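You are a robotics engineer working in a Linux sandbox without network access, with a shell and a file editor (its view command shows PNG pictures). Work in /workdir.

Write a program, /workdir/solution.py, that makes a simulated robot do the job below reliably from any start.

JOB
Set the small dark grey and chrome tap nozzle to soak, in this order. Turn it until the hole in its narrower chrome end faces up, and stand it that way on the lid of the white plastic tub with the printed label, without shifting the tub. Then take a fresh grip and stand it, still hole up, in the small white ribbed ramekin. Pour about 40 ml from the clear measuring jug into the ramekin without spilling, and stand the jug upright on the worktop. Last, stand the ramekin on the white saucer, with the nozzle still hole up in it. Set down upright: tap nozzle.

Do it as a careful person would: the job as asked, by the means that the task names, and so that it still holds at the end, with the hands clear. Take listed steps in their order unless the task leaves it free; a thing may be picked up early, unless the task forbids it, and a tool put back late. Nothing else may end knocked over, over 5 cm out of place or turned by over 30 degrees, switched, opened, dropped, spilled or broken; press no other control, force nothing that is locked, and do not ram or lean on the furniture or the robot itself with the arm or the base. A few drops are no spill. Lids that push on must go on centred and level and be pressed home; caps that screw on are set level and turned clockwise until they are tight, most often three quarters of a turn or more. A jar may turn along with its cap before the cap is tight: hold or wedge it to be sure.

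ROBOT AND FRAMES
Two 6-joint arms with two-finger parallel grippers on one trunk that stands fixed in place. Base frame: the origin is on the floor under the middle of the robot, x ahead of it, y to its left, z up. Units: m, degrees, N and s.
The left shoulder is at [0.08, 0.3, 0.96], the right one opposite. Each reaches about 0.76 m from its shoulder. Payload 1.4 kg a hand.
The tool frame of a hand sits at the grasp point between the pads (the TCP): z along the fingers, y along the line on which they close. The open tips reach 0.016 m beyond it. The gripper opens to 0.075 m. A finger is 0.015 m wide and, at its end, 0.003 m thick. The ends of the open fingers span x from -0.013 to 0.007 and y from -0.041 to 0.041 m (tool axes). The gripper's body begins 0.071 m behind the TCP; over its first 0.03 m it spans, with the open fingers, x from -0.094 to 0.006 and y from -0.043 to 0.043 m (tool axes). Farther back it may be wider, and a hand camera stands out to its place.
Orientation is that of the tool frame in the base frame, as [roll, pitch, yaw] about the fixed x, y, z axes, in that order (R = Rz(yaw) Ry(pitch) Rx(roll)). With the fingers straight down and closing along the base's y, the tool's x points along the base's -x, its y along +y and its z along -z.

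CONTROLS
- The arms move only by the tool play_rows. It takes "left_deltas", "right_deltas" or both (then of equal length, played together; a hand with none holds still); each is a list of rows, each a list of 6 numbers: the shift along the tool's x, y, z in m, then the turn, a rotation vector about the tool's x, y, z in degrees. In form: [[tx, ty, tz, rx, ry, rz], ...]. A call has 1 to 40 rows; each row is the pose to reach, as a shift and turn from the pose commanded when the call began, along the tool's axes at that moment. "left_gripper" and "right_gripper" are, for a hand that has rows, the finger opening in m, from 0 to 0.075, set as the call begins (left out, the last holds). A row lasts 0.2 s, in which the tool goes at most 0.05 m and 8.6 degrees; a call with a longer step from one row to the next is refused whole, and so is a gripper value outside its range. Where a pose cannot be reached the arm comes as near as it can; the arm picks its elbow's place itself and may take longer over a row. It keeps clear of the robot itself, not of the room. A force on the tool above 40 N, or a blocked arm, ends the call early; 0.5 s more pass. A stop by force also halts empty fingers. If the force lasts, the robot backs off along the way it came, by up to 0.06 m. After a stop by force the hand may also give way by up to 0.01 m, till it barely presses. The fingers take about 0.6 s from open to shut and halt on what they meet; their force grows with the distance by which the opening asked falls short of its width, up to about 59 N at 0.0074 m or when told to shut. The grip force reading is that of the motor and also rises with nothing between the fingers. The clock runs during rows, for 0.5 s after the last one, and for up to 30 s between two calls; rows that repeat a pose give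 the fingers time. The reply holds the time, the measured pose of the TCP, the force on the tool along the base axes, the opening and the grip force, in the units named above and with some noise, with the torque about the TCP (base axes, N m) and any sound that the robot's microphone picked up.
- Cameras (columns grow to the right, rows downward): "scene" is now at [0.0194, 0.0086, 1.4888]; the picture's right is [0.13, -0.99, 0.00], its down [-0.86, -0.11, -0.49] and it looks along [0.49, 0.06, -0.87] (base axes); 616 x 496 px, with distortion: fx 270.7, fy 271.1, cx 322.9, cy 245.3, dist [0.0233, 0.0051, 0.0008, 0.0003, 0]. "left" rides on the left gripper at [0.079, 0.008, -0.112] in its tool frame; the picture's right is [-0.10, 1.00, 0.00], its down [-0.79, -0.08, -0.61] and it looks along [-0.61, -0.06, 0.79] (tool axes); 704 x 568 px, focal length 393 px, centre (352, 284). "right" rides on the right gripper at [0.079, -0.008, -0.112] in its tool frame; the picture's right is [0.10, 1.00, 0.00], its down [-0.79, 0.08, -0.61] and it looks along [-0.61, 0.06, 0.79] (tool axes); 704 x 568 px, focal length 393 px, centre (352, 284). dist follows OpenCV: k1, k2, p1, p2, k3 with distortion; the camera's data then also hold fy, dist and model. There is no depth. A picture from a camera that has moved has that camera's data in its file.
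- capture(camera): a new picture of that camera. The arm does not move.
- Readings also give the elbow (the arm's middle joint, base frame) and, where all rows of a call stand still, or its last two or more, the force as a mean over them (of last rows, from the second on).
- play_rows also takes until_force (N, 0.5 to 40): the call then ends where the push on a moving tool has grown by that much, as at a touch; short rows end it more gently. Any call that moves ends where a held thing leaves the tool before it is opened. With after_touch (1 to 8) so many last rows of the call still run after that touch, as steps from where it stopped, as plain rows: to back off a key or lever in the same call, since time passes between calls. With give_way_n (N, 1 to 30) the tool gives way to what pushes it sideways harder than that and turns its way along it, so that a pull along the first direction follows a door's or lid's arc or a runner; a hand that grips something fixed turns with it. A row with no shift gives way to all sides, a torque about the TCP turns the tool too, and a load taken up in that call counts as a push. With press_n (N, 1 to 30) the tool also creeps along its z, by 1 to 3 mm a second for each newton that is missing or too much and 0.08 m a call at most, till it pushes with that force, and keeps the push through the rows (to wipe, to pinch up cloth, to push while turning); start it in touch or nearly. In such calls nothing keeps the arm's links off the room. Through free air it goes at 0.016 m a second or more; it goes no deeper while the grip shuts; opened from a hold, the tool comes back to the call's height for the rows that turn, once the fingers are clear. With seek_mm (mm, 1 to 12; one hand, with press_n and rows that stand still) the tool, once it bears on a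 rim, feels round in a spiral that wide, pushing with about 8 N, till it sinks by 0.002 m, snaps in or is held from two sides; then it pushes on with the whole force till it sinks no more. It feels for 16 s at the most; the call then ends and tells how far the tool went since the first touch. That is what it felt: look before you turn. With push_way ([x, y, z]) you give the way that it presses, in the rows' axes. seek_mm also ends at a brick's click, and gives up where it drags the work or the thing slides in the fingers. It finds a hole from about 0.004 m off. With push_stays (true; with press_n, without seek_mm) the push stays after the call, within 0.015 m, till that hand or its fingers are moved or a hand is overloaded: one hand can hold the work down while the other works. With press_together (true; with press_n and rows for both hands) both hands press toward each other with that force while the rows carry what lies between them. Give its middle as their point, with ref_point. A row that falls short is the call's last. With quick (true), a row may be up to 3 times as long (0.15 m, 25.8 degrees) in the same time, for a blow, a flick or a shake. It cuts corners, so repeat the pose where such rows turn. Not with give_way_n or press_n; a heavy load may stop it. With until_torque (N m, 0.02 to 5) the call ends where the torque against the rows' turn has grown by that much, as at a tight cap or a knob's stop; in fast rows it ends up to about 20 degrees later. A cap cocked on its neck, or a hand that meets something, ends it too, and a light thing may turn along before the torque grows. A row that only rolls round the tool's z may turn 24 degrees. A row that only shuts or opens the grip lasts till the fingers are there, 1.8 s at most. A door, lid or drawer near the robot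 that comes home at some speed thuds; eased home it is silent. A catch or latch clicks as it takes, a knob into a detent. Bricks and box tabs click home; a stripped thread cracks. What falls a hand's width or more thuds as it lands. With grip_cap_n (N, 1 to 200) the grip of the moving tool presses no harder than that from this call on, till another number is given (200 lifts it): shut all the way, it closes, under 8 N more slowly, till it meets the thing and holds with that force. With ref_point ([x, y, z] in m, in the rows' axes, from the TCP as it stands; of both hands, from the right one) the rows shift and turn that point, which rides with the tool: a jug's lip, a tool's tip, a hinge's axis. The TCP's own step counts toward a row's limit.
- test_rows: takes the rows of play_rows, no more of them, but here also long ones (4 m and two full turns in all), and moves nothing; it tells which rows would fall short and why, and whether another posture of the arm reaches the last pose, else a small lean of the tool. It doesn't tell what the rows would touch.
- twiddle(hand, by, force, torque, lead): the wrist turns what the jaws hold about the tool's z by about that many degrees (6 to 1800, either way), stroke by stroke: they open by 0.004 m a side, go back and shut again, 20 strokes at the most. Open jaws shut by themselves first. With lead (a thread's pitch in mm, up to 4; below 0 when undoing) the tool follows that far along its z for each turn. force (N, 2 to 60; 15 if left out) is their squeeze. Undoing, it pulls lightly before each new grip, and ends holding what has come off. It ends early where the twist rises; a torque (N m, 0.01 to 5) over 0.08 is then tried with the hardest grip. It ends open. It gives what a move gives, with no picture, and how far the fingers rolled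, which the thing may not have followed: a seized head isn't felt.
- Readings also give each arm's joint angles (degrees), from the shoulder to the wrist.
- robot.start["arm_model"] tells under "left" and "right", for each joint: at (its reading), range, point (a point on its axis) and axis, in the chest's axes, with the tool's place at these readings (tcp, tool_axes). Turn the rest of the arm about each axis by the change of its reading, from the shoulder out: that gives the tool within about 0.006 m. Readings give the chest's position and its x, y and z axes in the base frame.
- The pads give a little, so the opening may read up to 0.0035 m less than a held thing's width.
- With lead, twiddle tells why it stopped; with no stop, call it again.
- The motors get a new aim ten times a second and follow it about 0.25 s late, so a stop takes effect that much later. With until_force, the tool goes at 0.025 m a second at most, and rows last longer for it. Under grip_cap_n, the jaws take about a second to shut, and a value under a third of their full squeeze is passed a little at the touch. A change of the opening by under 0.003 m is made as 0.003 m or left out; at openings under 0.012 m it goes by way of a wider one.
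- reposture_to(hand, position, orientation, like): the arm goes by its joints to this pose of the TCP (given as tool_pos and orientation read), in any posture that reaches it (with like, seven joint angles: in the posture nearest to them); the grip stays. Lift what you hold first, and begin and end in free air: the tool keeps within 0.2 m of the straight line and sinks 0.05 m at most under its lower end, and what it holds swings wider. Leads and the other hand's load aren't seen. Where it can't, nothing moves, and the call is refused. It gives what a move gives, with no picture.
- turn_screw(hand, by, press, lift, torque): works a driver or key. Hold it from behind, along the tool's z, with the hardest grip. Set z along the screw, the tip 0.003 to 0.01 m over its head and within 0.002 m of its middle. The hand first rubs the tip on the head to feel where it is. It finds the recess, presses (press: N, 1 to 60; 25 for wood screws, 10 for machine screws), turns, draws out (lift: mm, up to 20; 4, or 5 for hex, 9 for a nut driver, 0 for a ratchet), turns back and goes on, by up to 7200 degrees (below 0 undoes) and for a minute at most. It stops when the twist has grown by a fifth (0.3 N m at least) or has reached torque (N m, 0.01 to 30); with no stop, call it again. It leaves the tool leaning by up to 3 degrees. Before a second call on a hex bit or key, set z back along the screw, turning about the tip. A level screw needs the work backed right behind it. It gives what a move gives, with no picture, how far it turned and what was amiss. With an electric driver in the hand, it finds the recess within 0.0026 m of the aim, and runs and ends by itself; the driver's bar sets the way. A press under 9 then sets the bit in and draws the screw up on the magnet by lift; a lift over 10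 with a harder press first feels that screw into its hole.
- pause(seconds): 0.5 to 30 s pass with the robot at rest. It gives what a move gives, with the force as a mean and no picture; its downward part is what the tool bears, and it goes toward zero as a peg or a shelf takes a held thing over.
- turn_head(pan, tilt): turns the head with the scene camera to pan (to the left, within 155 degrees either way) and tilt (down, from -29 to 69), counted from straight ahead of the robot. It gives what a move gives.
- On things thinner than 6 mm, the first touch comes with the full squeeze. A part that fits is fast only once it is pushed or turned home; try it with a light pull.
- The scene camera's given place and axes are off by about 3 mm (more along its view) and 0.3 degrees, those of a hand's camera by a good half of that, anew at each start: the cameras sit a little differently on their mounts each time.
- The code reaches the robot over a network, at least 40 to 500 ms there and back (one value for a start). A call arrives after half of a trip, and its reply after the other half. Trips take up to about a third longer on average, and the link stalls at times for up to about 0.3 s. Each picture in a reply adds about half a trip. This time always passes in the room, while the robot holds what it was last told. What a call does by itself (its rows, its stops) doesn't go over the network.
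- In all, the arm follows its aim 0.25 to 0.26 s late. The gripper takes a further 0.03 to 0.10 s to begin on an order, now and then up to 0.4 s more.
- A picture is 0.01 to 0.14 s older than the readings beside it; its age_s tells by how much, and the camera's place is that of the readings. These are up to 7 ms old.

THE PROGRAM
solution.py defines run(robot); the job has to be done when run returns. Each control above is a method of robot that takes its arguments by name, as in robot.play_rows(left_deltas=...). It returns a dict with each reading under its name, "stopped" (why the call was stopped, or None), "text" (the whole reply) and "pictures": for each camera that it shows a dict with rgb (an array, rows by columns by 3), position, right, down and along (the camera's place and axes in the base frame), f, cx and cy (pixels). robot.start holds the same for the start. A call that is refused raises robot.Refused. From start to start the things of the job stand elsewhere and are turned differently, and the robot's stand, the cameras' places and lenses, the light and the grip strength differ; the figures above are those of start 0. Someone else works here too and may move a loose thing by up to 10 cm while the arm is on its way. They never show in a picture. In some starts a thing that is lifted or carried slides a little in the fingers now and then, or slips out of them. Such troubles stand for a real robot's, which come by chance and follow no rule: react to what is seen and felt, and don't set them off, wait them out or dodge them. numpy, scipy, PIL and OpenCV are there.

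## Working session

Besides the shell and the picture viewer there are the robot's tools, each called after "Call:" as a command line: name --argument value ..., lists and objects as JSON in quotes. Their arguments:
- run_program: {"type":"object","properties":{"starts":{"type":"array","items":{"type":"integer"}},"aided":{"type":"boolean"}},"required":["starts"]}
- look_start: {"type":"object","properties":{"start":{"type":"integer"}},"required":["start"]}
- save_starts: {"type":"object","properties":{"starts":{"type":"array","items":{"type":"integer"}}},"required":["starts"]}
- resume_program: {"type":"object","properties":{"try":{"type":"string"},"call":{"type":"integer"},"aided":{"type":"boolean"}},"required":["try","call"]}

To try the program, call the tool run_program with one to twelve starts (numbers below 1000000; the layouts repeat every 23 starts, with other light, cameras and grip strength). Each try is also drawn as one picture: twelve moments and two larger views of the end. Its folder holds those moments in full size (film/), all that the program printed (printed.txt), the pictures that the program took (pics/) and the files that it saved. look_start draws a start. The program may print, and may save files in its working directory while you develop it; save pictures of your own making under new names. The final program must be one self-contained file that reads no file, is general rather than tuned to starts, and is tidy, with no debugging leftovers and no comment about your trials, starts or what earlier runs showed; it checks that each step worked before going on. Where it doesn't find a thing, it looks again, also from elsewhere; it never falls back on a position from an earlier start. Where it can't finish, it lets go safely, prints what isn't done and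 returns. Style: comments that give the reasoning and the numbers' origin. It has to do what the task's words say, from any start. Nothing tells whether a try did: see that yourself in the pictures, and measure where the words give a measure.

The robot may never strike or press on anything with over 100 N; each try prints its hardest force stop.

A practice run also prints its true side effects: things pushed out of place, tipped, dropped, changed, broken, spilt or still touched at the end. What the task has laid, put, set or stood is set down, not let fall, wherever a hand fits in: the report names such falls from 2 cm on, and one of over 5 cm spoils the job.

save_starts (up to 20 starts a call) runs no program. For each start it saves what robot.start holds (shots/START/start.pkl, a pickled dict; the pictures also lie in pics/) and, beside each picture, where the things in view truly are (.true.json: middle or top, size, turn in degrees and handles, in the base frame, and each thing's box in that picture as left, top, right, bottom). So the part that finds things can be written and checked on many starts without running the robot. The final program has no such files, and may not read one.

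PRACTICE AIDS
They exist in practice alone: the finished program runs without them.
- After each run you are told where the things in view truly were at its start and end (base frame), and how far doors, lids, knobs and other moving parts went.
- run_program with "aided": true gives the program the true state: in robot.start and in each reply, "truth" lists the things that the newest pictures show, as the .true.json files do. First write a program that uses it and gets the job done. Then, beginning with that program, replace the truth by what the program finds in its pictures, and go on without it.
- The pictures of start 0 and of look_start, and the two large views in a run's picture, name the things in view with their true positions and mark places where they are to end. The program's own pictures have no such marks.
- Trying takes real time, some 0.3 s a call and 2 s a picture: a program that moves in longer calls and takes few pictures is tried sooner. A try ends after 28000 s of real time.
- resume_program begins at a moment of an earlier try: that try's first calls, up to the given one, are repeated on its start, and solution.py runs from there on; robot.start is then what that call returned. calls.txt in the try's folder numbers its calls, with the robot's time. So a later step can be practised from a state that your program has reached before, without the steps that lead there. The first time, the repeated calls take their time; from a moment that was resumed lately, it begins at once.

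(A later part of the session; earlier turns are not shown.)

View /workdir/v/a.png

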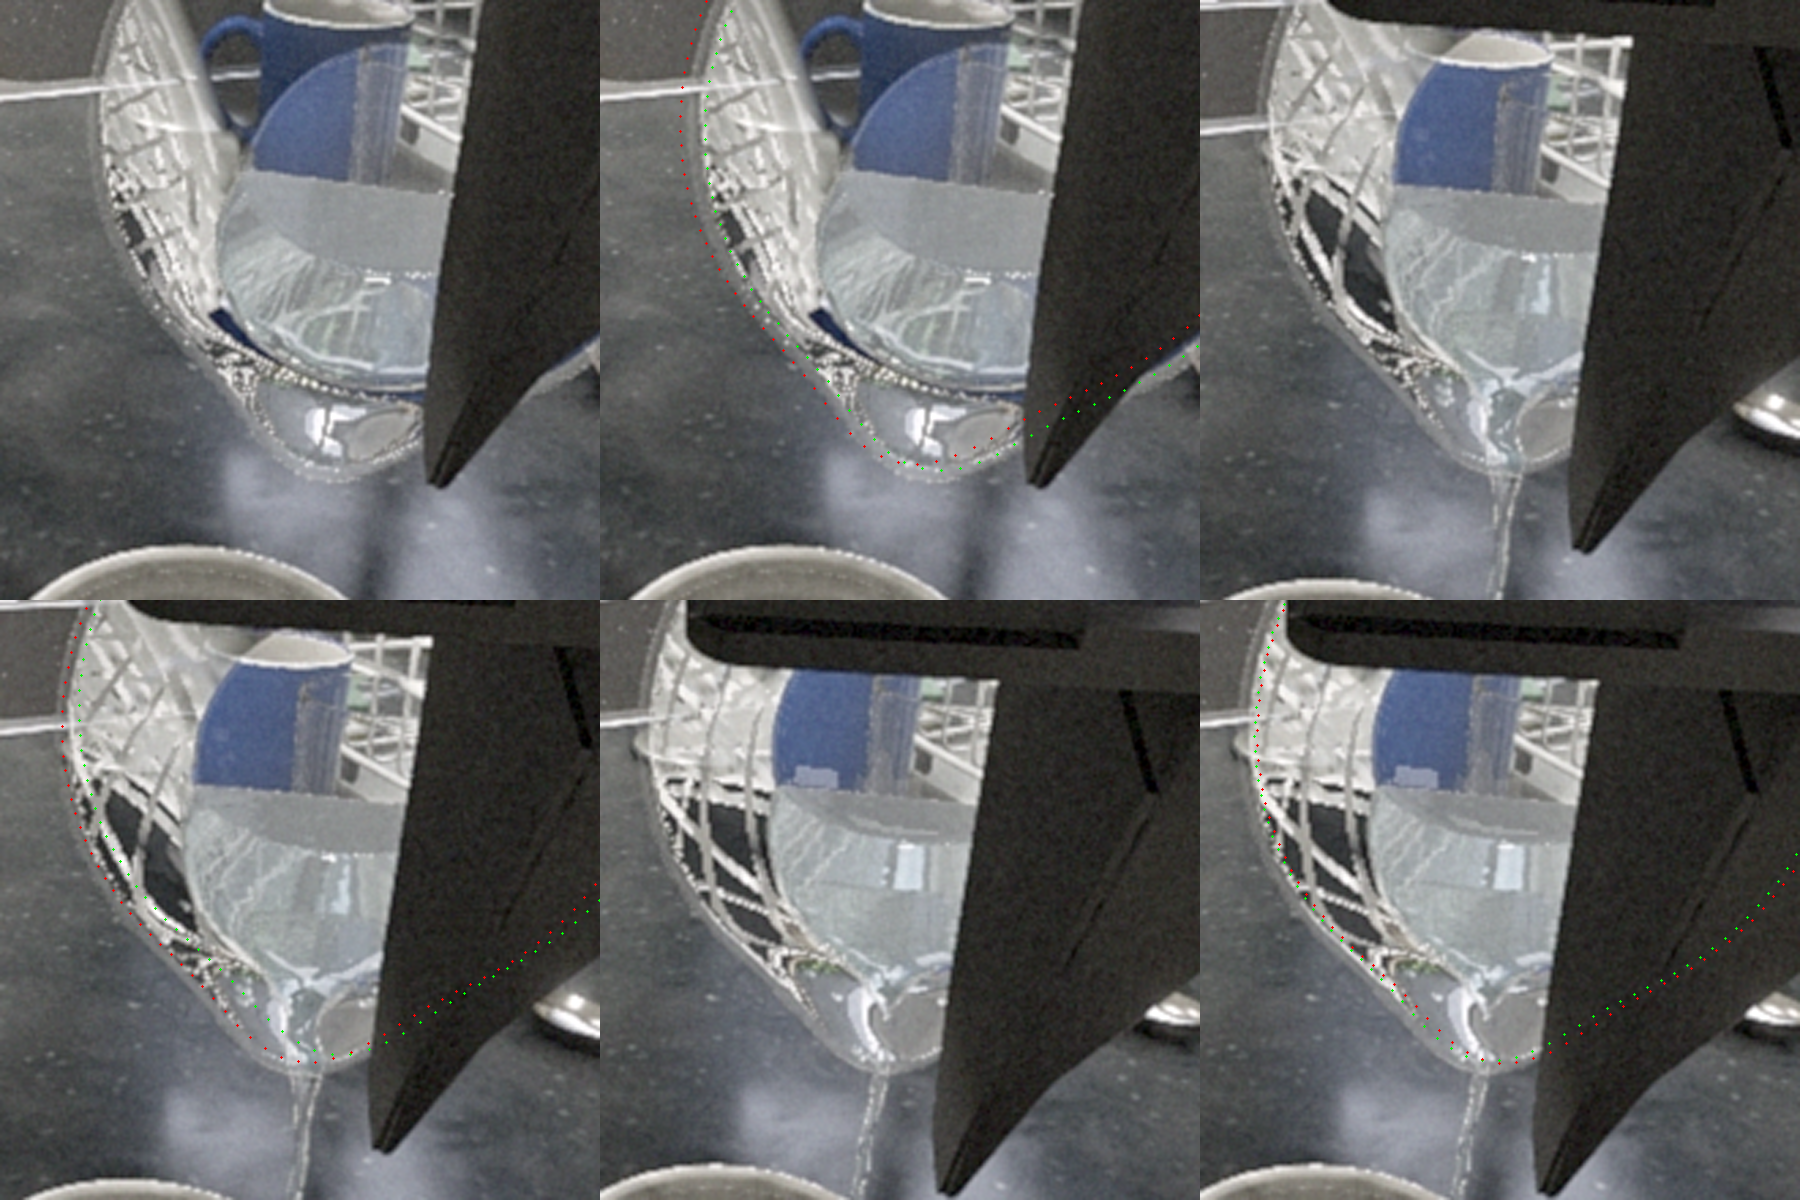

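```bash
cd /workdir && ls && wc -l src/*.py && cat src/p1_geom.py src/p2_view.py
```

```text
base.py
cal.pkl
cam.py
dev.py
e1.py
e2.py
e3.py
e4.py
fit.py
harness.py
jugviews.pkl
kin.py
lib.py
mont.py
nozviews.pkl
pics
runs
shots
solution.py
src
start0
t1.py
t10.py
t11.py
t12.py
t13.py
t14.py
t15.py
t16.py
t17.py
t2.py
t3.py
t4.py
t5.py
t6.py
t7.py
t8.py
t9.py
tab.py
v
  156 src/p1_geom.py
  160 src/p2_view.py
  110 src/p3_shapes.py
  212 src/p4_world.py
  119 src/p4b_find.py
  154 src/p5_motion.py
  911 total
import itertools

import cv2
import numpy as np
from scipy.spatial.transform import Rotation

# ---------------------------------------------------------------- geometry
# Lengths are in m and angles in radians, in the base frame unless said otherwise.
# A pose is a 4 x 4 matrix, and most helpers take whole stacks of them.

DEG = np.pi / 180
X, Y, Z = np.eye(3)


def unit(v):
    return v / np.maximum(np.linalg.norm(v, axis=-1, keepdims=True), 1e-12)


def level(azimuth):
    """The level unit vector with that azimuth."""
    return np.stack([np.cos(azimuth), np.sin(azimuth), np.zeros_like(azimuth)], -1)


def azimuth_of(v):
    return np.arctan2(v[..., 1], v[..., 0])


def wrap(angle):
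    return (angle + np.pi) % (2 * np.pi) - np.pi


def angle_between(a, b):
    return np.arccos(np.clip((unit(a) * unit(b)).sum(-1), -1, 1))


def shift(v):
    v = np.asarray(v, float)
    pose = np.zeros(v.shape[:-1] + (4, 4)) + np.eye(4)
    pose[..., :3, 3] = v
    return pose


def turn(rotvec, about=None):
    """The turn by a rotation vector, about the origin or about a given point."""
    rotvec = np.asarray(rotvec, float)
    pose = shift(0 * rotvec)
    matrices = Rotation.from_rotvec(rotvec.reshape(-1, 3)).as_matrix()
    pose[..., :3, :3] = matrices.reshape(rotvec.shape + (3,))
    return pose if about is None else shift(about) @ pose @ shift(-np.asarray(about))


def spin(axis, angle, about=None):
    return turn(np.asarray(angle, float)[..., None] * axis, about)


def rotvec_of(pose):
    rotvec = Rotation.from_matrix(pose[..., :3, :3].reshape(-1, 3, 3)).as_rotvec()
    return rotvec.reshape(pose.shape[:-2] + (3,))


def origin(pose):
    return pose[..., :3, 3]


def inverse(pose):
    back = shift(0 * origin(pose))
    back[..., :3, :3] = np.swapaxes(pose[..., :3, :3], -1, -2)
    return back @ shift(-origin(pose))


def carry(pose, points):
    """Points (n x 3) given in the frame of the pose, as seen from outside it."""
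    return np.asarray(points) @ np.swapaxes(pose[..., :3, :3], -1, -2) + pose[..., None, :3, 3]


def nudge(pose, six):
    """The pose shifted by six[:3] and turned about its own origin by six[3:]."""
    return shift(six[..., :3]) @ turn(six[..., 3:], origin(pose)) @ pose


def difference(pose, other):
    """The six numbers that nudge `other` onto `pose`."""
    return np.concatenate([origin(pose) - origin(other), rotvec_of(pose @ inverse(other))], -1)


def blend(start, end, count):
    """Poses along the straight way from start to end, both included; the way is the last stack axis."""
    six = difference(end, start)[..., None, :] * np.linspace(0, 1, count)[:, None]
    return nudge(start[..., None, :, :], six)


def grid(*axes):
    """All combinations of the given values, one flat array for each."""
    return [a.ravel() for a in np.meshgrid(*axes, indexing="ij")]


def pointing(azimuth, pitch, roll=0.0):
    """The tool's orientation: pitch 0 is straight down; at roll 0 the camera is on the low side."""
    return spin(Z, azimuth) @ spin(Y, np.pi - np.asarray(pitch)) @ spin(Z, roll)


# ---------------------------------------------------------------- kinematics
# Sizes as robot.start["arm_model"] gives them with the arm stretched out ahead.
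# The left arm is the mirror image of the right one, so a sign tells them apart.

SIDE = {"left": 1.0, "right": -1.0}
JOINTS = [0, 1, 3, 4, 5, 6]  # the third of the seven readings is a dummy
LOWEST = np.array([-148, -88, 2, -88, 2, -118]) * DEG
HIGHEST = np.array([173, 118, 175, 88, 178, 118]) * DEG
SHOULDER_OFFSET, UPPER_ARM, WRIST_LINK = 0.02, 0.264, 0.074
FOREARM = np.array([0.245, 0.0, 0.06])
WRIST_TO_TCP = np.array([0.044, 0.0, 0.1663])  # tool axes


def arm_base(hand):
    return np.array([0.06, 0.3 * SIDE[hand], 0.96])


def forward(hand, q):
    """The tool's pose, and the places of the elbow and the two wrist joints."""
    sign = -SIDE[hand]
    q = np.moveaxis(q, -1, 0)
    elbow = (shift(arm_base(hand)) @ spin(Z, sign * q[0]) @ shift(SHOULDER_OFFSET * X)
             @ spin(Y, q[1]) @ shift(UPPER_ARM * Z))
    forearm_end = elbow @ spin(Y, q[2] - np.pi / 2) @ shift(FOREARM)
    wrist = forearm_end @ spin(Y, q[3]) @ shift(WRIST_LINK * X)
    tool = (wrist @ spin(Z, sign * (np.pi / 2 - q[4])) @ spin(X, sign * q[5])
            @ spin(Y, np.pi / 2) @ shift(WRIST_TO_TCP))
    return tool, np.stack([origin(elbow), origin(forearm_end), origin(wrist)], -2)


def backward(hand, tool):
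    """Joint angles with the elbow up, and how much farther the arm could stretch (below 0: too far)."""
    sign = -SIDE[hand]
    wrist = origin(tool @ shift(-WRIST_TO_TCP)) - arm_base(hand)
    heading = azimuth_of(wrist)
    local = spin(Z, -heading) @ tool
    fingers = local[..., :3, 2]
    pitch = np.arctan2(-fingers[..., 2], fingers[..., 0])
    pitch = np.where(pitch < -np.pi / 2, pitch + 2 * np.pi, pitch)
    yaw = np.arcsin(np.clip(fingers[..., 1], -1, 1))
    rest = spin(Z, -yaw) @ spin(Y, -pitch) @ local
    roll = np.arctan2(rest[..., 2, 1], rest[..., 1, 1])
    ahead = np.hypot(wrist[..., 0], wrist[..., 1]) - SHOULDER_OFFSET - WRIST_LINK * np.cos(pitch)
    above = wrist[..., 2] + WRIST_LINK * np.sin(pitch)
    span, forearm = np.hypot(ahead, above), np.linalg.norm(FOREARM)
    cosine = (span ** 2 - UPPER_ARM ** 2 - forearm ** 2) / (2 * UPPER_ARM * forearm)
    bend = np.arccos(np.clip(cosine, -1, 1))
    shoulder = (np.arctan2(ahead, above)
                - np.arctan2(forearm * np.sin(bend), UPPER_ARM + forearm * np.cos(bend)))
    elbow = bend + np.arctan2(FOREARM[2], FOREARM[0])
    q = [sign * heading, shoulder, elbow, pitch - shoulder - elbow + np.pi / 2,
         np.pi / 2 - sign * yaw, sign * roll]
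    return np.stack(q, -1), UPPER_ARM + forearm - span


# ---------------------------------------------------------------- pictures
# Everything is measured in one way: a model's outline is drawn into the picture, the nearest
# edges are sought across it, and the model's numbers are moved until the two agree.

def sample(image, uv):
    """The image's values at pixel places, interpolated."""
    flat = np.clip(uv, -9, 9999).astype(np.float32).reshape(-1, 2)
    rows = -(-len(flat) // 1024)  # remap takes at most 32767 places a row
    table = np.resize(flat, (max(rows, 1), 1024, 2))
    values = cv2.remap(image, table, None, cv2.INTER_LINEAR, borderMode=cv2.BORDER_CONSTANT)
    return values.reshape((-1,) + image.shape[2:])[:len(flat)].reshape(uv.shape[:-1] + image.shape[2:])


def blur(image, sigma):
    return cv2.GaussianBlur(image, (0, 0), sigma)


def circle(radius, height, count=120):
    return radius * level(np.arange(count) * 2 * np.pi / count) + height * Z


def solid(rings):
    """Points on a body of revolution that is given as (radius, height) pairs."""
    return np.vstack([circle(*ring) for ring in rings])


def across(tangents):
    return unit(np.stack([tangents[:, 1], -tangents[:, 0]], -1))


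class View:
    """One picture. `given` is the camera's pose as told, `pose` the best estimate of it."""

    def __init__(self, camera, picture):
        self.camera = camera
        self.rgb = picture["rgb"].astype(np.float32)
        self.grey = blur(self.rgb.mean(2), 0.7)
        self.given = shift(picture["position"])
        axes = np.array([picture["right"], picture["down"], picture["along"]]).T
        self.given[:3, :3] = Rotation.from_matrix(axes).as_matrix()
        self.pose = self.given
        self.focal = np.array([picture["f"], picture.get("fy", picture["f"])])
        self.middle = np.array([picture["cx"], picture["cy"]]) - 0.5  # pixel centres are whole numbers
        self.distortion = picture.get("dist", np.zeros(5))
        self.free = np.zeros(self.grey.shape, np.uint8)  # 1 where nothing of the robot is in the way
        self.free[4:-4, 4:-4] = 1

    def project(self, points, pose=None):
        local = carry(inverse(self.pose if pose is None else pose), points)
        x, y = np.moveaxis(np.clip(local[..., :2] / np.maximum(local[..., 2:], 1e-3), -3, 3), -1, 0)
        k1, k2, p1, p2, k3 = self.distortion
        r2 = x * x + y * y
        radial = 1 + r2 * (k1 + r2 * (k2 + r2 * k3))
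        bent = [x * radial + 2 * p1 * x * y + p2 * (r2 + 2 * x * x),
                y * radial + 2 * p2 * x * y + p1 * (r2 + 2 * y * y)]
        return np.stack(bent, -1) * self.focal + self.middle

    def in_front(self, points):
        return bool((carry(inverse(self.pose), points)[:, 2] > 0.015).all())

    def cover(self, points, margin=0, pose=None):
        """A mask of the picture's part that a convex body covers, widened by a margin in pixels."""
        mask = np.zeros_like(self.free)
        pose = self.pose if pose is None else pose
        points = points[carry(inverse(pose), points)[:, 2] > 0.005]
        if len(points) > 2:
            hull = cv2.convexHull(np.round(self.project(points, pose)).astype(np.int32))
            cv2.fillConvexPoly(mask, hull, 1)
            if margin:
                cv2.polylines(mask, [hull], True, int(margin > 0), 2 * abs(margin))
        return mask

    def outline(self, points, pose, camera=None):
        """Evenly spaced points on a convex body's silhouette, in its own frame, with outward normals."""
        uv = self.project(carry(pose, points), camera)
        corners = cv2.convexHull(uv.astype(np.float32), returnPoints=False)[:, 0]
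        corners = np.append(corners, corners[0])
        sides = np.diff(uv[corners], axis=0)
        walked = np.append(0, np.cumsum(np.linalg.norm(sides, axis=1) + 1e-9))
        stops = np.linspace(0, walked[-1], int(np.clip(walked[-1] / 4, 32, 200)), endpoint=False)
        side = np.searchsorted(walked, stops, "right") - 1
        part = ((stops - walked[side]) / np.diff(walked)[side])[:, None]
        return points[corners[side]] * (1 - part) + points[corners[side + 1]] * part, across(sides[side])

    def edges(self, uv, normals, reach, kind):
        """Offset and strength of the best edge across each point, the nearer ones preferred.

        kind: "light" or "dark" for a body lighter or darker than its ground, "either", or "line"
        for a thin light line. Strength is in grey levels.
        """
        steps = np.arange(-reach - 3, reach + 3.1, 0.5)
        along = np.stack([-normals[:, 1], normals[:, 0]], -1)[:, None]
        places = uv[:, None] + normals[:, None] * steps[:, None]
        cut = sum(sample(self.grey, places + side * along) for side in (-1.2, 0, 1.2)) / 3
        if kind == "line":
            response = cut[:, 6:-6] - (cut[:, :-12] + cut[:, 12:]) / 2 - np.abs(cut[:, :-12] - cut[:, 12:]) / 4
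        else:
            fall = cut[:, 4:-8] - cut[:, 8:-4]
            response = {"light": fall, "dark": -fall, "either": np.abs(fall)}[kind]
        steps = steps[6:-6]
        response = response * (sample(self.free, places[:, 6:-6]) > 0)
        best = np.clip((response * np.exp(-0.5 * (steps / reach) ** 2)).argmax(1), 1, len(steps) - 2)
        before, peak, after = (response[np.arange(len(uv)), best + k] for k in (-1, 0, 1))
        fine = np.clip((before - after) / np.minimum(2 * (before - 2 * peak + after), -1e-6), -1, 1)
        return steps[best] + 0.5 * fine, peak


class Trace:
    """Outline points of one thing in one view; pixels(x) tells where they fall for the numbers x."""

    def __init__(self, name, view, pixels, normals, kind, contrast=10.0):
        self.name, self.view, self.pixels, self.normals = name, view, pixels, normals
        self.kind, self.contrast = kind, contrast


def fit(traces, start, covariance, reaches, mean=None):
    """Fit numbers x, with a Gaussian prior, so that the outlines traces(x) lie on edges.

    The search narrows through `reaches` (pixels). Returns x, its covariance, and for each traced
    thing how many points were in view and how many of them ended on an edge.
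    """
    x = np.array(start, float)
    mean = x.copy() if mean is None else mean
    prior = np.linalg.inv(covariance)
    information, support = prior, {}
    for reach in reaches:
        parts = [t for t in traces(x) if len(t.normals)]
        if not parts:
            return x, np.linalg.inv(information), {}
        found = [t.view.edges(t.pixels(x), t.normals, reach, t.kind) for t in parts]
        strong = np.concatenate([strength > t.contrast for t, (_, strength) in zip(parts, found)])

        def depths(numbers):
            return np.concatenate([(t.pixels(numbers) * t.normals).sum(1) for t in parts])

        here = depths(x)
        goal = here + np.concatenate([offset for offset, _ in found])
        slope = np.array([(depths(x + 1e-5 * e) - here) / 1e-5 for e in np.eye(len(x))]).T
        step = np.zeros(len(x))
        scale = max(reach / 4, 0.7)
        for _ in range(5):
            # Cauchy weights shed wrong edges. Neighbouring points err alike, so each counts as
            # no better than 1.5 px, though it is found to a fifth of a pixel.
            miss = here + slope @ step - goal
            weight = strong / (1 + (miss / scale) ** 2) / max(scale, 1.5) ** 2
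            information = slope.T @ (slope * weight[:, None]) + prior
            step -= np.linalg.solve(information, slope.T @ (weight * miss) + prior @ (x + step - mean))
        hits = strong & (np.abs(depths(x + step) - goal) < 1.3)
        x = x + step
        names = np.concatenate([[t.name] * len(t.normals) for t in parts])
        support = {t.name: (int((names == t.name).sum()), int(hits[names == t.name].sum())) for t in parts}
    return x, np.linalg.inv(information), support


def share(support, name, least=20):
    """The share of a thing's outline that lay on edges; 0 if too little of it was in view."""
    points, hits = support.get(name, (0, 0))
    return hits / max(points, least)
```

```bash
cd /workdir && cat src/p3_shapes.py src/p4_world.py
```

```text
# ---------------------------------------------------------------- shapes
# Sizes were measured by fitting outlines to close pictures of the things and of the hand.

WORKTOP = 0.85

# The white things, as (radius, height) rings of their silhouettes; the last ring is the top edge.
RINGS = {
    "bowl": [(0.0349, 0.0), (0.0603, 0.0318), (0.0949, 0.083), (0.0945, 0.0845)],
    "tub": [(0.0411, 0.0007), (0.0473, 0.0797), (0.0479, 0.0924), (0.0468, 0.0941)],
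    "ramekin": [(0.0429, 0.0009), (0.0452, 0.0438), (0.0449, 0.0453)],
    "saucer": [(0.0752, 0.0183), (0.0747, 0.0195)],
}
BODIES = {name: solid(rings) for name, rings in RINGS.items()}

# The jug's frame has x toward the handle. Its rim is a circle that bulges out into the spout.
JUG_HEIGHT, JUG_RADIUS, JUG_FOOT, SPOUT, SPOUT_WIDTH = 0.144, 0.0584, 0.049, 0.0118, 17.3 * DEG
AROUND = np.arange(-180, 180, 3) * DEG
JUG_RIM = (level(AROUND + np.pi) * (JUG_RADIUS + SPOUT * np.exp(-(AROUND / SPOUT_WIDTH) ** 2))[:, None]
           + JUG_HEIGHT * Z)
LIP = np.array([-JUG_RADIUS - SPOUT, 0.0, JUG_HEIGHT])
HANDLE = np.array([(0.07, 0, 0.134), (0.085, 0, 0.132)] + [(0.094, 0, z) for z in np.arange(0.04, 0.125, 0.016)])

# The nozzle's frame has z from the middle of the grey spray face to the hole. Its convex parts are
# the grey band, the chrome cone and neck, and the thread.
NOZZLE_RINGS = [[(0.019, 0.0), (0.0203, 0.0015), (0.0203, 0.016), (0.0195, 0.017)],
                [(0.0188, 0.017), (0.0188, 0.021), (0.013, 0.036)],
                [(0.013, 0.036), (0.013, 0.041)],
                [(0.015, 0.041), (0.0165, 0.043), (0.0165, 0.057), (0.0155, 0.058)]]
NOZZLE_PARTS = [solid(rings) for rings in NOZZLE_RINGS]
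NOZZLE_LENGTH, BAND_RADIUS, THREAD_RADIUS = 0.058, 0.0203, 0.0165
RAMEKIN_FLOOR, RAMEKIN_INSIDE = 0.008, 0.038

# A finger's corners in the tool frame, y counted outward from its pad: the outer edge from the
# tip to the shoulder, the inner edge from the tip to the root, and the tip's other corner.
FINGER = np.array([(0.0061, 0.0025, 0.0159), (0.0082, 0.0061, -0.0138), (0.0079, 0.0201, -0.0468),
                   (-0.005, 0.0, 0.0163), (-0.0263, 0.0003, -0.0098), (-0.0535, 0.0025, -0.0395),
                   (0.0052, 0.0, 0.016)])
FINGER_ROOT = np.array([(0.008, 0.0, -0.071), (0.008, 0.024, -0.071),
                        (-0.07, 0.0, -0.071), (-0.07, 0.024, -0.071)])
PALM = np.stack(grid([-0.094, 0.004], [-0.062, 0.062], [-0.1, -0.064]), -1)
OPEN = 0.075


def finger(gap, side, corners=FINGER):
    return (corners + gap / 2 * Y) * [1, side, 1]


def hand_parts(gap):
    """The convex parts of a hand that its camera sees."""
    return [PALM] + [finger(gap, side, np.vstack([FINGER, FINGER_ROOT])) for side in (-1, 1)]


# ---- for keeping clear: things are what lies under a profile, the robot and its load are balls

def distance_table(profile):
    """Signed distance from a round thing, by millimetres of height (rows) and of radius (columns)."""
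    inside = np.zeros((400, 400), np.uint8)
    corners = [(0, 0)] + profile + [(profile[-1][0], 0)]
    cv2.fillPoly(inside, [np.round(np.array(corners) * 1000).astype(np.int32)], 1)
    outward, inward = (cv2.distanceTransform(m, cv2.DIST_L2, cv2.DIST_MASK_PRECISE) for m in (1 - inside, inside))
    return (outward - inward) / 1000


DISTANCES = {name: distance_table(profile) for name, profile in {
    "bowl": [(0, 0.007), (0.029, 0.007), (0.056, 0.033), (0.091, 0.085), (0.095, 0.085)],
    "tub": [(0, 0.095), (0.048, 0.095)],
    "ramekin": [(0, RAMEKIN_FLOOR), (0.036, RAMEKIN_FLOOR), (0.04, 0.046), (0.045, 0.046)],
    "saucer": [(0, 0.006), (0.04, 0.007), (0.075, 0.02)],
    "jug": [(0, 0.04), (0.05, 0.04), (0.057, 0.145), (0.06, 0.145)],
    "handle": [(0, 0.14), (0.013, 0.14)],
    "nozzle": [(0, NOZZLE_LENGTH), (0.017, NOZZLE_LENGTH), (0.017, 0.025), (0.02, 0.02)],
}.items()}


def balls(centres, radius):
    centres = np.reshape(centres, (-1, 3))
    return np.column_stack([centres, np.full(len(centres), radius)])


def hand_balls(gap):
    """A hand as balls (x, y, z, radius) in the tool frame: fingers, palm, motor, camera and its stalk."""
    z = np.linspace(0.016, -0.064, 11)
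    thickness = np.interp(-z, -FINGER[:3, 2], FINGER[:3, 1])
    inner = np.interp(-z, [-0.016, 0.04, 0.071], [-0.007, -0.054, -0.075])
    outer = np.full(len(z), 0.007)
    sections = [(outer, 0 * z), (outer, thickness), (inner, 0 * z), ((inner + outer) / 2, thickness / 2)]
    skin = np.vstack([np.column_stack([x, y, z]) for x, y in sections])
    return np.vstack([balls([finger(gap, side, skin) for side in (-1, 1)], 0.0),
                      balls(np.stack(grid([-0.074, -0.044, -0.014], [-0.042, 0, 0.042], [-0.087]), -1), 0.021),
                      balls([(-0.044, 0, -0.125)], 0.036),
                      balls([(0.085, -0.008, -0.118), (0.085, 0.008, -0.118)], 0.024),
                      balls([(0.015, 0, -0.13), (0.05, 0, -0.128)], 0.014)])


def arm_balls(joints):
    """The forearm and the wrist as balls, from the places of their joints."""
    elbow, forearm_end, wrist = np.moveaxis(joints, -2, 0)
    centres = [elbow + part * (forearm_end - elbow) for part in (0, 0.25, 0.5, 0.75, 1)] + [wrist]
    return np.stack(centres, -2), np.full(6, 0.042)


LOADS = {
    "nozzle": np.vstack([balls(circle(0.017, 0.003, 8), 0.003), balls([(0, 0, 0.042)], 0.016)]),
    "ramekin": balls([circle(0.04, z, 16) for z in (0.005, 0.04)], 0.005),
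    "jug": np.vstack([balls([circle(np.interp(z, [0, JUG_HEIGHT], [JUG_FOOT, JUG_RADIUS]) - 0.003, z, 16)
                             for z in np.linspace(0.003, JUG_HEIGHT - 0.003, 6)], 0.003),
                      balls(LIP, 0.001), balls(HANDLE, 0.01)]),
}


# ---------------------------------------------------------------- where everything is
# The readings of an arm are off by degrees, but in an orderly way: each joint has an offset, the
# arm's foot and its camera sit a little askew. One Kalman filter holds these errors together with
# the places of the things, so that every picture of a white thing also tells where the hand is.

JOINT_SPREAD = np.array([1.0, 1.0, 1.0, 3.0, 1.5, 2.5]) * DEG
JOINT_PLAY = 0.12 * DEG  # how much an offset changes from one posture to the next
SEEN = 0.6  # the share of an outline that must lie on edges


def six(length, angle):
    return np.repeat([length, angle], 3)


class World:
    def __init__(self, mounts):
        self.mounts = mounts  # each hand camera's nominal pose in its tool frame
        spreads = {"scene": six(0.005, 0.4 * DEG)}
        for hand in SIDE:
            spreads[hand, "joints"] = JOINT_SPREAD
            spreads[hand, "foot"] = six(0.008, 0.5 * DEG)
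            spreads[hand, "camera"] = six(0.002, 0.2 * DEG)
        for name in list(RINGS) + ["jug"]:
            spreads[name] = np.array([0.1, 0.1, 1.0])  # x, y and the turn about the upright
        ends = np.cumsum([len(s) for s in spreads.values()])
        self.slot = {key: np.arange(end - len(s), end) for (key, s), end in zip(spreads.items(), ends)}
        self.x = np.zeros(ends[-1])
        self.covariance = np.diag(np.concatenate(list(spreads.values())) ** 2)
        self.floor = {}  # the height on which each thing stands; held and unfound things have none

    # ---- what the state means

    def foot(self, hand, x):
        return nudge(shift(arm_base(hand)), x[self.slot[hand, "foot"]]) @ shift(-arm_base(hand))

    def arm(self, hand, q, x=None):
        """The true pose of the tool, and the true places of the joints, at the readings q."""
        x = self.x if x is None else x
        tool, joints = forward(hand, q + x[self.slot[hand, "joints"]])
        return self.foot(hand, x) @ tool, carry(self.foot(hand, x), joints)

    def readings_for(self, hand, tool):
        q, slack = backward(hand, inverse(self.foot(hand, self.x)) @ tool)
        return q - self.x[self.slot[hand, "joints"]], slack

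    def mount(self, hand, x=None):
        return nudge(self.mounts[hand], (self.x if x is None else x)[self.slot[hand, "camera"]])

    def camera(self, view, x):
        if view.camera == "scene":
            return nudge(view.given, x[self.slot["scene"]])
        return self.arm(view.camera, view.q, x)[0] @ self.mount(view.camera, x)

    def standing(self, name, place):
        return shift([place[0], place[1], self.floor.get(name, WORKTOP)]) @ spin(Z, place[2])

    def pose(self, name):
        return self.standing(name, self.x[self.slot[name]])

    def where(self, name):
        return origin(self.pose(name))

    def put(self, name, place, floor=WORKTOP):
        """Start a thing's place anew, as good to about 2 cm."""
        slot = self.slot[name]
        self.x[slot[:len(place)]] = place
        self.covariance[slot] = self.covariance[:, slot] = 0
        self.covariance[slot, slot] = np.array([0.02, 0.02, 0.3]) ** 2
        self.floor[name] = floor

    def loosen(self, key, spread):
        self.covariance[self.slot[key], self.slot[key]] += spread ** 2

    # ---- keeping clear

    def room(self, centres, radii, ignore=()):
        """The least distance of balls (the last stack axis) from the worktop and the things on it."""
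        obstacles = [(name, self.where(name)) for name in self.floor if name not in ignore]
        if "jug" in dict(obstacles):
            obstacles += [("handle", p) for p in carry(self.pose("jug"), [-0.058 * X, 0.07 * X, 0.088 * X])]
        distance = centres[..., 2] - WORKTOP + ("worktop" in ignore)
        for name, foot in obstacles:
            offset = centres - foot
            row, column = (np.clip(np.round(v * 1000), 0, 399).astype(int)
                           for v in (offset[..., 2], np.hypot(offset[..., 0], offset[..., 1])))
            distance = np.minimum(distance, DISTANCES[name][row, column])
        return (distance - radii).min(-1)

    def ease(self, hand, tool):
        """How far poses stay within the arm's limits, in radians; a centimetre of reach counts as 10 degrees."""
        q, slack = self.readings_for(hand, tool)
        return np.minimum(np.minimum(q - LOWEST, HIGHEST - q).min(-1), slack * 1000 * DEG)

    def clearance(self, hand, tool, gap, ignore=()):
        parts = hand_balls(gap)
        joints = self.arm(hand, self.readings_for(hand, tool)[0])[1]
        return np.minimum(self.room(carry(tool, parts[:, :3]), parts[:, 3], ignore), self.room(*arm_balls(joints)))

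    # ---- learning from pictures

    def expect(self, measure):
        """What the numbers measure(x) should be, how they depend on the state, and how sure that is."""
        mean = measure(self.x)
        slope = np.array([(measure(self.x + 1e-5 * e) - mean) / 1e-5 for e in np.eye(len(self.x))]).T
        return mean, slope, slope @ self.covariance @ slope.T + 1e-8 * np.eye(len(mean))

    def absorb(self, expected, fitted, certainty):
        mean, slope, spread = expected
        gain = self.covariance @ slope.T @ np.linalg.inv(spread)
        self.x = self.x + gain @ (fitted - mean)
        self.covariance = self.covariance - gain @ (spread - certainty) @ gain.T

    def see_fingers(self, view, gap):
        """Learn how a camera sits on its hand, from the open fingers before a plain ground."""
        hand = view.camera
        edges = []
        for side in (-1, 1):
            corners = finger(gap, side)
            for a, b, outward, count in ((0, 1, 1, 8), (1, 2, 1, 8), (3, 4, -1, 8), (4, 5, -1, 6), (6, 0, 1, 2)):
                edges.append((corners[a] + np.linspace(0.2, 0.8, count)[:, None] * (corners[b] - corners[a]),
                              outward * side))
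        points = np.vstack([line for line, _ in edges])
        normals = np.vstack([across(np.gradient(view.project(line, self.mounts[hand]), axis=0)) * sign
                             for line, sign in edges])
        trace = Trace("fingers", view, lambda z: view.project(points, nudge(self.mounts[hand], z)), normals, "dark")
        expected = self.expect(lambda x: x[self.slot[hand, "camera"]])
        z, certainty, support = fit(lambda z: [trace], expected[0], expected[2], (20, 14, 9, 5, 3, 3))
        if share(support, "fingers") > SEEN:
            self.absorb(expected, z, certainty)
        return share(support, "fingers")

    def traces(self, view, names, z):
        """The outlines of things for z = (the camera's nudge, then the place of each thing)."""
        camera = nudge(view.pose, z[:6])
        poses = {name: self.pose(name) for name in self.floor if name in RINGS}
        poses.update({name: self.standing(name, z[6 + 3 * k:9 + 3 * k]) for k, name in enumerate(names)})
        covers = {name: view.cover(carry(pose, BODIES[name][::4]), 4, camera) for name, pose in poses.items()}
        result = []
        for k, name in enumerate(names):
            points, normals = view.outline(BODIES[name], poses[name], camera)
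            uv = view.project(carry(poses[name], points), camera)
            clear = sample(view.free, uv) > 0
            for other, cover in covers.items():  # white before white shows no edge
                clear &= (other == name) | (sample(cover, uv) == 0)

            def pixels(z, k=k, name=name, points=points[clear]):
                return view.project(carry(self.standing(name, z[6 + 3 * k:9 + 3 * k]), points), nudge(view.pose, z[:6]))

            result.append(Trace(name, view, pixels, normals[clear], "light"))
        return result

    def in_view(self, view, name):
        top = carry(self.pose(name), circle(*RINGS[name][-1], 24))
        steep = unit(origin(view.pose) - top.mean(0))[2] > 0.2  # flatter views show a rim as a line
        return steep and view.in_front(top) and sample(view.free, view.project(top)).sum() >= 5

    def aim(self, view, names):
        """A first guess at a hand camera's nudge: the turn about the wrist that suits the edges best."""
        z = np.concatenate([np.zeros(6)] + [self.x[self.slot[name]] for name in names])
        smooth = blur(np.log(view.grey + 20), 3)
        slopes = np.dstack([np.gradient(smooth, axis=1), np.gradient(smooth, axis=0)])
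        slopes *= cv2.erode(view.free, np.ones((9, 9), np.uint8))[..., None]
        outlines = [view.outline(BODIES[name], self.pose(name)) for name in names]
        points = np.vstack([carry(self.pose(name), p[::3]) for name, (p, _) in zip(names, outlines)])
        normals = np.vstack([n[::3] for _, n in outlines])
        steps = np.arange(-8, 8.1, 1.0) * DEG
        turns = np.stack(grid(steps, steps, steps), -1)
        poses = turn(turns, origin(self.arm(view.camera, view.q)[0] @ shift(-WRIST_TO_TCP))) @ view.pose
        score = np.clip(-(sample(slopes, view.project(points, poses)) * normals).sum(-1), -0.06, 0.06).sum(-1)
        score *= np.exp(-0.5 * (turns ** 2).sum(1) / (12 * DEG) ** 2)
        return difference(poses[score.argmax()], view.pose)

    def match(self, view, names, nudged, slack, reaches):
        """Fit the camera and the named things, each allowed to lie off its place by a further `slack`."""
        def measure(x):
            return np.concatenate([difference(self.camera(view, x), view.pose)] + [x[self.slot[n]] for n in names])

        mean, _, spread = expected = self.expect(measure)
        spread = spread + np.diag([0] * 6 + [slack ** 2] * 3 * len(names))
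        start = np.append(nudged, mean[6:])
        z, certainty, support = fit(lambda z: self.traces(view, names, z), start, spread, reaches, mean)
        return expected, z, certainty, {name: share(support, name) for name in names}

    def see(self, view):
        """Learn from the white things in a picture. Returns the names of those that it confirms."""
        if view.camera != "scene":
            self.loosen((view.camera, "joints"), JOINT_PLAY)
        view.pose = self.camera(view, self.x)
        names = [name for name in self.floor if name in RINGS and self.in_view(view, name)]
        if not names:
            return []
        spread = self.expect(lambda x: difference(self.camera(view, x), view.pose))[2]
        unsure = np.trace(spread[3:, 3:]) > (1.5 * DEG) ** 2
        nudged = self.aim(view, names) if unsure else np.zeros(6)

        # First let each thing go where its edges are, so that one that was moved can't mislead.
        (mean, _, _), z, certainty, shares = self.match(view, names, nudged, 0.0 if unsure else 0.01, (20, 12, 7, 4, 3))
        seen = [name for name in names if shares[name] > SEEN]
        for k, name in enumerate(names):
            place = slice(6 + 3 * k, 8 + 3 * k)
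            doubt = np.sqrt(np.trace(certainty[place, place]))
            if name in seen and np.linalg.norm(z[place] - mean[place]) > 0.004 + 2 * doubt:
                self.put(name, z[place], self.floor[name])
        if seen:
            expected, z, certainty, shares = self.match(view, seen, z[:6], 0.0, (12, 6, 3, 3))
            seen = [name for name in seen if shares[name] > SEEN]
        if seen:
            self.absorb(expected, z, certainty)
            view.pose = self.camera(view, self.x)
        return seen
```

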